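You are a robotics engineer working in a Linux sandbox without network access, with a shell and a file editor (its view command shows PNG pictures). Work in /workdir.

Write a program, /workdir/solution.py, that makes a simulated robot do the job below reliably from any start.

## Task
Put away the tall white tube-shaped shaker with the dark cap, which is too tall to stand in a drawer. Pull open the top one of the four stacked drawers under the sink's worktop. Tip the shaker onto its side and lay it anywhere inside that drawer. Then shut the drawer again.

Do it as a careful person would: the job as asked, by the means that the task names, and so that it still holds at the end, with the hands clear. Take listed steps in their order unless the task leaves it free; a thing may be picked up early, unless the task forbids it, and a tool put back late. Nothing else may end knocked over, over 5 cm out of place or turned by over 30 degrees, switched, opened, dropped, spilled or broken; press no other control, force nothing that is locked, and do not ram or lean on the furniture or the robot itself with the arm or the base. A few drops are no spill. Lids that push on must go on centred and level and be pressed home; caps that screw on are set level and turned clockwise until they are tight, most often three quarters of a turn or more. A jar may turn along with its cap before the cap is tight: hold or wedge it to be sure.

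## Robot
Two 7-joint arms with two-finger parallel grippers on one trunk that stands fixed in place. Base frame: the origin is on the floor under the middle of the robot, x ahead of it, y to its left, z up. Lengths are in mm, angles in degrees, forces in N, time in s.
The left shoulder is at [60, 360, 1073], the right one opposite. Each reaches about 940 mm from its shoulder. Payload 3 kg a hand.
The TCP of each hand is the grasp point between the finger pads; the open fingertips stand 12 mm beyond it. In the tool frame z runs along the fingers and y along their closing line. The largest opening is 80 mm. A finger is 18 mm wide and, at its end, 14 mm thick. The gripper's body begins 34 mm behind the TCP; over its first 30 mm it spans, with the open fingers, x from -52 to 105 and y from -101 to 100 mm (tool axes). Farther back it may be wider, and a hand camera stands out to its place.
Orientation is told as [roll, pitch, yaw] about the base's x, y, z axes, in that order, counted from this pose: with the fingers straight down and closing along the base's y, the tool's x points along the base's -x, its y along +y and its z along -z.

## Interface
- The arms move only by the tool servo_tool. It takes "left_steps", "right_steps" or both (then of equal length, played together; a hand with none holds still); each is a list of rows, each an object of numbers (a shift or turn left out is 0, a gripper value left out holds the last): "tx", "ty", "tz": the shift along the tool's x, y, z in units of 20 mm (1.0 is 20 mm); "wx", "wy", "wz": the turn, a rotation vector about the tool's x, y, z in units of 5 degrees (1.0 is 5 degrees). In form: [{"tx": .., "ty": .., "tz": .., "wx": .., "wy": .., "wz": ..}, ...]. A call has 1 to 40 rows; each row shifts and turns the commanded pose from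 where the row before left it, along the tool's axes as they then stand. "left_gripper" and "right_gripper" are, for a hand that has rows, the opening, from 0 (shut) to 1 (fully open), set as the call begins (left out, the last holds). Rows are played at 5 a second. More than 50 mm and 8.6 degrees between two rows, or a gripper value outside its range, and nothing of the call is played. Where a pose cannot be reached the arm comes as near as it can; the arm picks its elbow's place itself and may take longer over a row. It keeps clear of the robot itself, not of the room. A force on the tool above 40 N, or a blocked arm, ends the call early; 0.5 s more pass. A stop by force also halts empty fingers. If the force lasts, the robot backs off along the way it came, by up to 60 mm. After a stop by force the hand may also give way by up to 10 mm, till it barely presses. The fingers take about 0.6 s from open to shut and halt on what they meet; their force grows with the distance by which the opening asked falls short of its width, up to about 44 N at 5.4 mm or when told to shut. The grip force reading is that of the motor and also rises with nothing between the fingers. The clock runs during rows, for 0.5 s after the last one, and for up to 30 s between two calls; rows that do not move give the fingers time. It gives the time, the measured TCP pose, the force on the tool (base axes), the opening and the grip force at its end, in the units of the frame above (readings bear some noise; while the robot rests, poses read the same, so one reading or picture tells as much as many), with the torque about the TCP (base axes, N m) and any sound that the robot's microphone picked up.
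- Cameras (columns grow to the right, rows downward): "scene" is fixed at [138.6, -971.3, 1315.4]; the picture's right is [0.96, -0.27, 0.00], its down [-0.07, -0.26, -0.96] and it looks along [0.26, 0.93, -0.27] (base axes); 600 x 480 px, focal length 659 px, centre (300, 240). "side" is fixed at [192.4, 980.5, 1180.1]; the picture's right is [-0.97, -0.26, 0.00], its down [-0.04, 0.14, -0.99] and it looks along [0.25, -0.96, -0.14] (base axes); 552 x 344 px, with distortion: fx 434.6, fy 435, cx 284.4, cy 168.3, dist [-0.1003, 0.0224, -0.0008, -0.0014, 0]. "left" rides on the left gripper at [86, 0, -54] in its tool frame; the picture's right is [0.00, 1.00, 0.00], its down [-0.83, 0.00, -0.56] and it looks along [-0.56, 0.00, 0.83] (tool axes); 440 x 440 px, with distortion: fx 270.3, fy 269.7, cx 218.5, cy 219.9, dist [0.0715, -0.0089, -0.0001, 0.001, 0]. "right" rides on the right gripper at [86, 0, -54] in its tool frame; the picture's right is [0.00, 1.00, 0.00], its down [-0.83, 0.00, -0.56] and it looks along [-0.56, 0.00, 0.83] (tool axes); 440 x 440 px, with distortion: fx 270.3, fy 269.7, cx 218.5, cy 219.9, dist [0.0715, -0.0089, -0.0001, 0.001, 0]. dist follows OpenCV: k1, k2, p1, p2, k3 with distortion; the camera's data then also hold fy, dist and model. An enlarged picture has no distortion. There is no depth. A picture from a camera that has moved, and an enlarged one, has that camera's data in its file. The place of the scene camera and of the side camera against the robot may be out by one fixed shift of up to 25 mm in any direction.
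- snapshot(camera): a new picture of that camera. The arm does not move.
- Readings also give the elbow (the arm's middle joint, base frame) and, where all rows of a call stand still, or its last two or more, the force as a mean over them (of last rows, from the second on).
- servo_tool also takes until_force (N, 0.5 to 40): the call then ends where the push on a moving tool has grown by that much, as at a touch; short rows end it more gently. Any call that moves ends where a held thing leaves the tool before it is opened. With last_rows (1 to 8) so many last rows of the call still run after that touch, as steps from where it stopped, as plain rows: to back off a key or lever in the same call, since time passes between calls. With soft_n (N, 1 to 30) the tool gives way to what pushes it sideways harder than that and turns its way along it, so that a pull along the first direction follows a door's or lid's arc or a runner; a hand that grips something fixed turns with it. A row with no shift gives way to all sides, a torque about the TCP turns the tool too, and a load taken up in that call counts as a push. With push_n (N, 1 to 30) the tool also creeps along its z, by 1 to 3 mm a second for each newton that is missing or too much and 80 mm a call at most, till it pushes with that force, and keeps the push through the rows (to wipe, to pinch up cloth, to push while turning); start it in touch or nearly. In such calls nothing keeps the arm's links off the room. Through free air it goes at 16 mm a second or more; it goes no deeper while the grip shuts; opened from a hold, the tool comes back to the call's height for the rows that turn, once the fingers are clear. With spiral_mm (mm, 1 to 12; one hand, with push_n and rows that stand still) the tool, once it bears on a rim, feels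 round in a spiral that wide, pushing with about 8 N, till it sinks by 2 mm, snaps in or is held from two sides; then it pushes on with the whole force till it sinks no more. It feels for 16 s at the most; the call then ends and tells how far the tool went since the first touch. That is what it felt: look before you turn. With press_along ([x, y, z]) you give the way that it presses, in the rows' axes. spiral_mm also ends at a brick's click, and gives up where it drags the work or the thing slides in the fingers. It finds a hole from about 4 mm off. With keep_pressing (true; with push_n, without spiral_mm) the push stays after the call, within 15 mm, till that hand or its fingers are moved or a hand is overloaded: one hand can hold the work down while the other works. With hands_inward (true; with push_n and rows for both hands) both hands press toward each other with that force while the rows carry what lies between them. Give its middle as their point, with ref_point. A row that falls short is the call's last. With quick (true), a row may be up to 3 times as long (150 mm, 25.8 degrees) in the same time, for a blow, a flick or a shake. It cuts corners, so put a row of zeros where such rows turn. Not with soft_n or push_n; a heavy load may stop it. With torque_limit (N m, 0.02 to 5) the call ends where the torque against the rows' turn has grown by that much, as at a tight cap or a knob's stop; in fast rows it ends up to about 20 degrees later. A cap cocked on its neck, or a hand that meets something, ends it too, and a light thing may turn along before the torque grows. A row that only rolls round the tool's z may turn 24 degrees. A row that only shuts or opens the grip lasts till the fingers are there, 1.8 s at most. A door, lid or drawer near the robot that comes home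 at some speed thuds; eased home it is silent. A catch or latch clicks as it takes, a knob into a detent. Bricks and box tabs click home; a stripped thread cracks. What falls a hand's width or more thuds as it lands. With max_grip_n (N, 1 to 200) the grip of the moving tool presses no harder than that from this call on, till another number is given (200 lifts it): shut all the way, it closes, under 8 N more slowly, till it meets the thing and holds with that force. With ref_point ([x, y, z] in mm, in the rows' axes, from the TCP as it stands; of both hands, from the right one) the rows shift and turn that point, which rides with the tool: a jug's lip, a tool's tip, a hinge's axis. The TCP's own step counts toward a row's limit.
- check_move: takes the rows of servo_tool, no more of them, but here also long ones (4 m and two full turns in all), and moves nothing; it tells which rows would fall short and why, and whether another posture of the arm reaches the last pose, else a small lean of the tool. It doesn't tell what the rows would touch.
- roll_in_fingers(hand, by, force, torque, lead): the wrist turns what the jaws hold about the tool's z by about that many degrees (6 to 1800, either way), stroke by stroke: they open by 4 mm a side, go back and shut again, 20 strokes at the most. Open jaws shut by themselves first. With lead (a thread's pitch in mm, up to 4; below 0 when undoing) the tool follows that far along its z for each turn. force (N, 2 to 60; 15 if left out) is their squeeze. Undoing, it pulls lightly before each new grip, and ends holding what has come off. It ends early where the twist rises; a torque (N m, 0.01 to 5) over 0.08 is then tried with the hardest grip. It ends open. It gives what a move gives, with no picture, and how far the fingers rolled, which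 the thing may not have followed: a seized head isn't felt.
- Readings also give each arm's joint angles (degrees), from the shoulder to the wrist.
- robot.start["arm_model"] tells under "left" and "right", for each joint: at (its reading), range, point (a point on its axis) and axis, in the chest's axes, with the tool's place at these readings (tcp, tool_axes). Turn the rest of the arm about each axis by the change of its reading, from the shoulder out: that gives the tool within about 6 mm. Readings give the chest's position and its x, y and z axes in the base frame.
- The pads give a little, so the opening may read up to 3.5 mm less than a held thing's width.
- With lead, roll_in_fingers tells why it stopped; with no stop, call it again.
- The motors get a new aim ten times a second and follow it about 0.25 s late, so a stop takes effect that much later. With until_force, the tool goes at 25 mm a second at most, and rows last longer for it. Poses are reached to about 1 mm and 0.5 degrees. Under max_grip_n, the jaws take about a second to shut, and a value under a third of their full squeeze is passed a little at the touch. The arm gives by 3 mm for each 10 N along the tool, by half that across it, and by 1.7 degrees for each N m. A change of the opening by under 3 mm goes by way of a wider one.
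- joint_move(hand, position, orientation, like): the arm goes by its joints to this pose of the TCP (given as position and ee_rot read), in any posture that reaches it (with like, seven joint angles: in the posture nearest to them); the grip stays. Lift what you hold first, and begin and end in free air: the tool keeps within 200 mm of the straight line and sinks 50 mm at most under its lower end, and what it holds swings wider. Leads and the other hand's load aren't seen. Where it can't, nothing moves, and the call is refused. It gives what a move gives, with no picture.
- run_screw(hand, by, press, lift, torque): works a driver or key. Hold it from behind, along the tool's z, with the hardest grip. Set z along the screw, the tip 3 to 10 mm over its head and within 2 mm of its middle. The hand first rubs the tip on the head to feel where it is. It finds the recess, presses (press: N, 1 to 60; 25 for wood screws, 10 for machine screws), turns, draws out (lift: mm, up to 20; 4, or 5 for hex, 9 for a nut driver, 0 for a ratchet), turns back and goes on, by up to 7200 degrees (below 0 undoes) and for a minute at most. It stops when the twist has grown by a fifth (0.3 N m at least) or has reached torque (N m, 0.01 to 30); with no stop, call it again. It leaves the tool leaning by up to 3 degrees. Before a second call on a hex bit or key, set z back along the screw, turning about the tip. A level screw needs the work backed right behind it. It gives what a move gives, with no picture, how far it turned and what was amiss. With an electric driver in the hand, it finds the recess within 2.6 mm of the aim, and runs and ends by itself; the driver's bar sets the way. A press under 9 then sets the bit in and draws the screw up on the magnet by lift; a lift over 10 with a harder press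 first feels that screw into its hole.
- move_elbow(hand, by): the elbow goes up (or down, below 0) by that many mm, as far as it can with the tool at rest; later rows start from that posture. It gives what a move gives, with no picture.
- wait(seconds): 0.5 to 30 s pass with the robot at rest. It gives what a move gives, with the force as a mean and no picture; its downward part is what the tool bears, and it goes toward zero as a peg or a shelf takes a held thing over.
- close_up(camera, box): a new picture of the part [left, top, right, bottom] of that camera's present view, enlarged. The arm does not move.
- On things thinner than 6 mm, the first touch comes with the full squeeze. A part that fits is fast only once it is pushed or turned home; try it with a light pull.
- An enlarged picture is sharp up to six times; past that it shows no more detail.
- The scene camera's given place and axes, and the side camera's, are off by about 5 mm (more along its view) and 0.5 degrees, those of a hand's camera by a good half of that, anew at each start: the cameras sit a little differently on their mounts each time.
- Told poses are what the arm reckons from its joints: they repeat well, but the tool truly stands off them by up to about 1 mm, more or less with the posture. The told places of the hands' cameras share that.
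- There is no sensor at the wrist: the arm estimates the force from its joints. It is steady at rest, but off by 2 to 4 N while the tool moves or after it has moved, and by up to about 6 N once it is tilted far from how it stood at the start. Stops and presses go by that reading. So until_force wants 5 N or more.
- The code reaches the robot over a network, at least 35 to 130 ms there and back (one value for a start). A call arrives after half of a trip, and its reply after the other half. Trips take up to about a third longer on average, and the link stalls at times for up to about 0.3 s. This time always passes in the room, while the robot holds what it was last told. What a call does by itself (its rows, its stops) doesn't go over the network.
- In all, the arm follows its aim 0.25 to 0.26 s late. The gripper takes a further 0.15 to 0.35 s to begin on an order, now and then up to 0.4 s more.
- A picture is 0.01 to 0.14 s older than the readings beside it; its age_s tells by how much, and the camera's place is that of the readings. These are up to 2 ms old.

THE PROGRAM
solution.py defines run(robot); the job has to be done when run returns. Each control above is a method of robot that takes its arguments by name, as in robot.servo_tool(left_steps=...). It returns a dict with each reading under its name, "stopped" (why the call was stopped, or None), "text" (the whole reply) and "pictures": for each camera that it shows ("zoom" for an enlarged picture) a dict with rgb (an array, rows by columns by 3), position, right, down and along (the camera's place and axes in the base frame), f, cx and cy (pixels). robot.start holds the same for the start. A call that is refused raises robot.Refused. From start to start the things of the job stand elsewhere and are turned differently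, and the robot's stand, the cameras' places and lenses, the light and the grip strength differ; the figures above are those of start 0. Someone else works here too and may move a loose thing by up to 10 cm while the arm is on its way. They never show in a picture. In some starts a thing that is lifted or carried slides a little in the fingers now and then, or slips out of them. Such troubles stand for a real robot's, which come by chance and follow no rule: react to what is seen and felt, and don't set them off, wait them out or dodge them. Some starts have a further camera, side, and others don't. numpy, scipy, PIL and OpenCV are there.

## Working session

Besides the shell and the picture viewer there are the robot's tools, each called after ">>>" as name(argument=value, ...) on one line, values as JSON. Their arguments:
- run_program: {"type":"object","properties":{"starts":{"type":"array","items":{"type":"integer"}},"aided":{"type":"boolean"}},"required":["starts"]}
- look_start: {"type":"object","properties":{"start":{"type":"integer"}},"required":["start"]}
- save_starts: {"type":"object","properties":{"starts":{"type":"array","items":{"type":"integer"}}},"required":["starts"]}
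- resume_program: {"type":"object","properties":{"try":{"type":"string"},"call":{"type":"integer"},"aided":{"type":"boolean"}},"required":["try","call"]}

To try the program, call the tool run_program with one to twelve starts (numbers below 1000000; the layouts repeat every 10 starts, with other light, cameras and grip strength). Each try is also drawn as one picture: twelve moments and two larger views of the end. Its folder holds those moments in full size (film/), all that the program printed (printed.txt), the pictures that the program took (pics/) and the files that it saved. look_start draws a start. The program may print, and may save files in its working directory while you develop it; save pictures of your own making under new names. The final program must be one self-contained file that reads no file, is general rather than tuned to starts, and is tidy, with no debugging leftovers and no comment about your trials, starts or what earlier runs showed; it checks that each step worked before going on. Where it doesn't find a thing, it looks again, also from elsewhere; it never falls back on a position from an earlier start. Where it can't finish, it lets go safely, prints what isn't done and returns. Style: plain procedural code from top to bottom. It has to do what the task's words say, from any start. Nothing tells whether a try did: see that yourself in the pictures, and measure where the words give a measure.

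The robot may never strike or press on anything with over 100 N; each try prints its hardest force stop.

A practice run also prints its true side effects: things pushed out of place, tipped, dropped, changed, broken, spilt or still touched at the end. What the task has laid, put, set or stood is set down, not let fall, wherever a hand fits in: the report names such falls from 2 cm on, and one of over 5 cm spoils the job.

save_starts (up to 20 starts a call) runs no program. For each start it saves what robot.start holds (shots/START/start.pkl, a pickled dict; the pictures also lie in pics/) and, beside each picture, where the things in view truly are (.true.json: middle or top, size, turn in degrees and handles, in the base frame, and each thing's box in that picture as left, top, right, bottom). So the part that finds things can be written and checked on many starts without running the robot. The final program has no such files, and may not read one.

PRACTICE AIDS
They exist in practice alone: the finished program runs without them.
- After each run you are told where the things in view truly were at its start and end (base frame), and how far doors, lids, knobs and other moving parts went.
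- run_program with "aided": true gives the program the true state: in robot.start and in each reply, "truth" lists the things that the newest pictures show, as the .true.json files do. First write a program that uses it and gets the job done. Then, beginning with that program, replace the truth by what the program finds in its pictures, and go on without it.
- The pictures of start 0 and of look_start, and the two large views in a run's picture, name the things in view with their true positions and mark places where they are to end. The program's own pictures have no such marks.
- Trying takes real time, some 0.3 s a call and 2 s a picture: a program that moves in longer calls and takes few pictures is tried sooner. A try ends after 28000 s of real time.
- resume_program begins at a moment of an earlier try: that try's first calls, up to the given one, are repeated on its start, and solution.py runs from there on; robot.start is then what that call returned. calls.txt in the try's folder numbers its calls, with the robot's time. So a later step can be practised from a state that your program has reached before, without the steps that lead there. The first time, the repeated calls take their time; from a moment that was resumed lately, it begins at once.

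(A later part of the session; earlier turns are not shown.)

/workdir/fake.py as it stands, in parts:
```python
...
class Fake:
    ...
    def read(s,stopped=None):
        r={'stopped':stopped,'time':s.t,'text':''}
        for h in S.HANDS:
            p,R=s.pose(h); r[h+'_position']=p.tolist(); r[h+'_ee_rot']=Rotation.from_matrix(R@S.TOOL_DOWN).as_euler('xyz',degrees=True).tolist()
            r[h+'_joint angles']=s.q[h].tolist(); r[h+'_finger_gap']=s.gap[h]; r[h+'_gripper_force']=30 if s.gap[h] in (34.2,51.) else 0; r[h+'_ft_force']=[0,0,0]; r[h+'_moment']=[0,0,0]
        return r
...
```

View /workdir/runs/029_start6343/film.png

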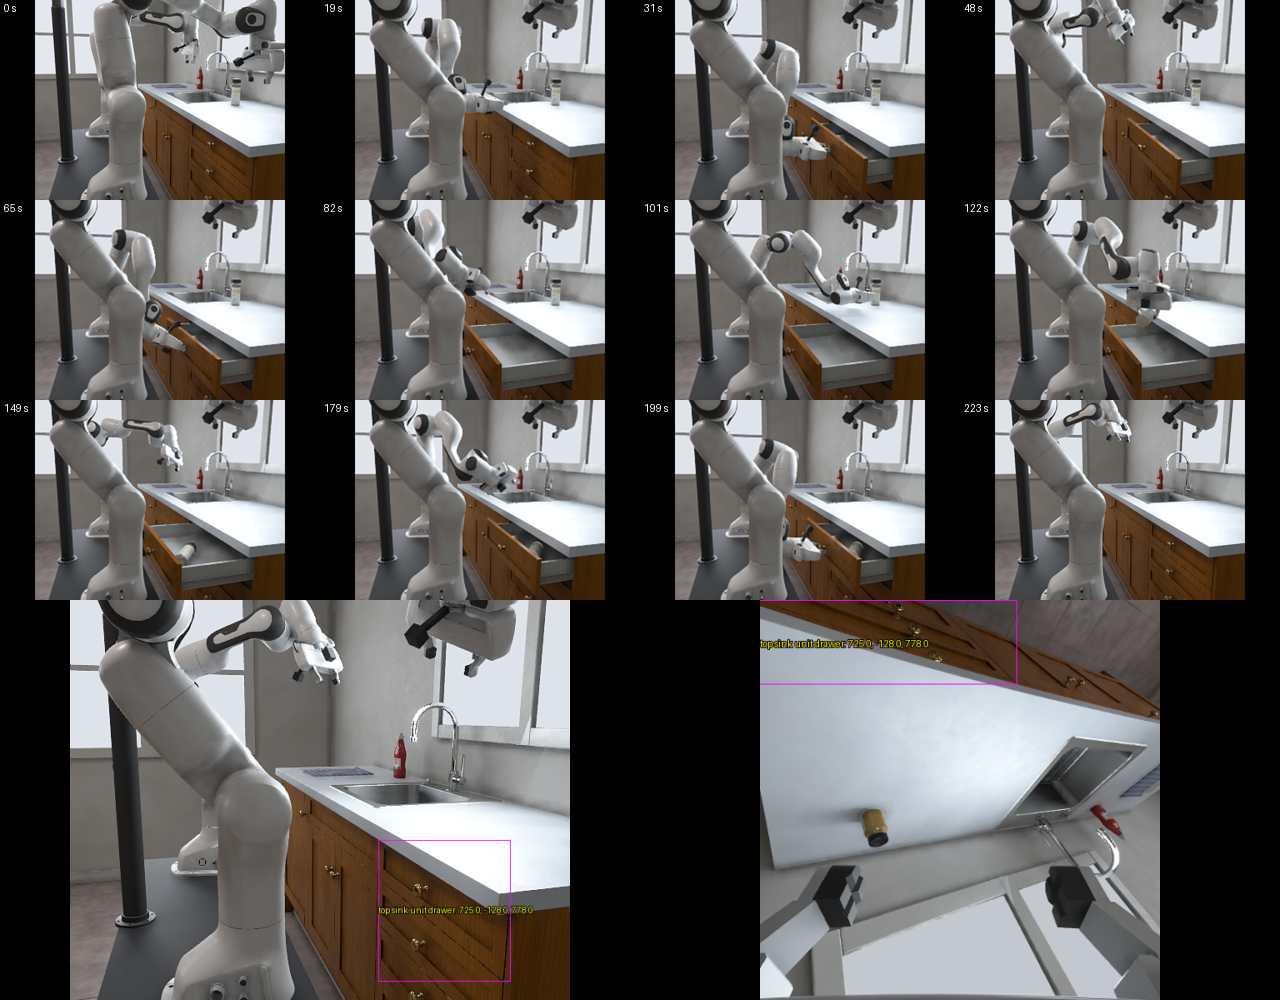

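```bash
cd /workdir && cmp solution.py runs/029_start6343/solution.py && echo "same file as was run"; grep -l -E "Trouble|Not done" runs/029*/printed.txt; python3 - <<'E'
import glob,os,json
import numpy as np
from PIL import Image, ImageDraw
# the holding hand's pictures from the last look before the grip to the look after the set-down
rows=[]
for d in sorted(glob.glob('runs/029*')):
    fs=sorted(f for f in glob.glob(d+'/pics/*.png') if 'left' in f or 'right' in f)
    n=[int(os.path.basename(f)[:3]) for f in fs]
    pairs=[(fs[i],fs[i+1]) for i in range(len(fs)-1) if n[i+1]==n[i]+1 and n[i]>0]
    hand=[p for p in pairs]
    sel=hand[-5:]
    rows.append((d[14:],[p[0] for p in sel]))
s=130
im=Image.new('RGB',(10*s+20,6*s))
for r,(name,fs) in enumerate(rows):
    for c,f in enumerate(fs):
        p=Image.open(f).convert('RGB').resize((s,s)); ImageDraw.Draw(p).text((2,2),name+' '+os.path.basename(f)[:5],fill='red'); im.paste(p,((r%2)*(5*s+20)+c*s,r//2*s))
im.save('m.png')
E
```

```text
same file as was run
```

View /workdir/m.png

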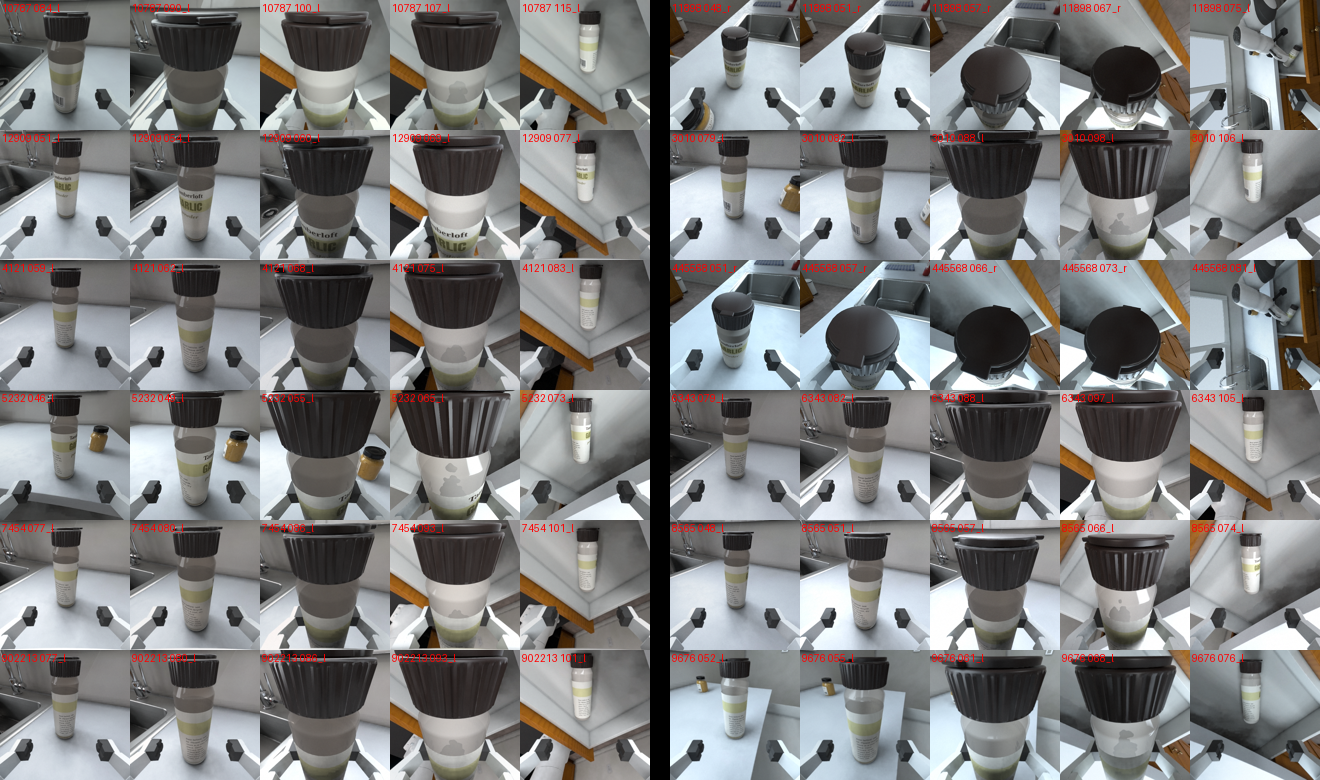

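```bash
cd /workdir && cmp solution.py old/final3.py && cmp solution.py runs/029_*/solution.py && echo "identical to tested build" && python3 -c "import ast;ast.parse(open('solution.py').read());print('parses')" && wc -l solution.py && grep -nE "open\(|truth|pickle|imwrite|\.save\(" solution.py; ls runs | tail -5
```

```text
029_start6343
029_start7454
029_start8565
029_start902213
029_start9676cmp: invalid --ignore-initial value ‘runs/029_start11898/solution.py’
cmp: Try 'cmp --help' for more information.
```

```bash
cd /workdir && for f in runs/029_*/solution.py; do cmp -s solution.py "$f" && echo "same $f" || echo "DIFF $f"; done; python3 -c "import ast;ast.parse(open('solution.py').read());print('parses')"; wc -l solution.py; grep -nE "[^_a-z]open\(|truth|pickle|imwrite|\.save\(" solution.py || echo "no file access / truth use"
```

```text
same runs/029_start10787/solution.py
same runs/029_start11898/solution.py
same runs/029_start12909/solution.py
same runs/029_start3010/solution.py
same runs/029_start4121/solution.py
same runs/029_start445568/solution.py
same runs/029_start5232/solution.py
same runs/029_start6343/solution.py
same runs/029_start7454/solution.py
same runs/029_start8565/solution.py
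same runs/029_start902213/solution.py
same runs/029_start9676/solution.py
parses
1191 solution.py
no file access / truth use
```

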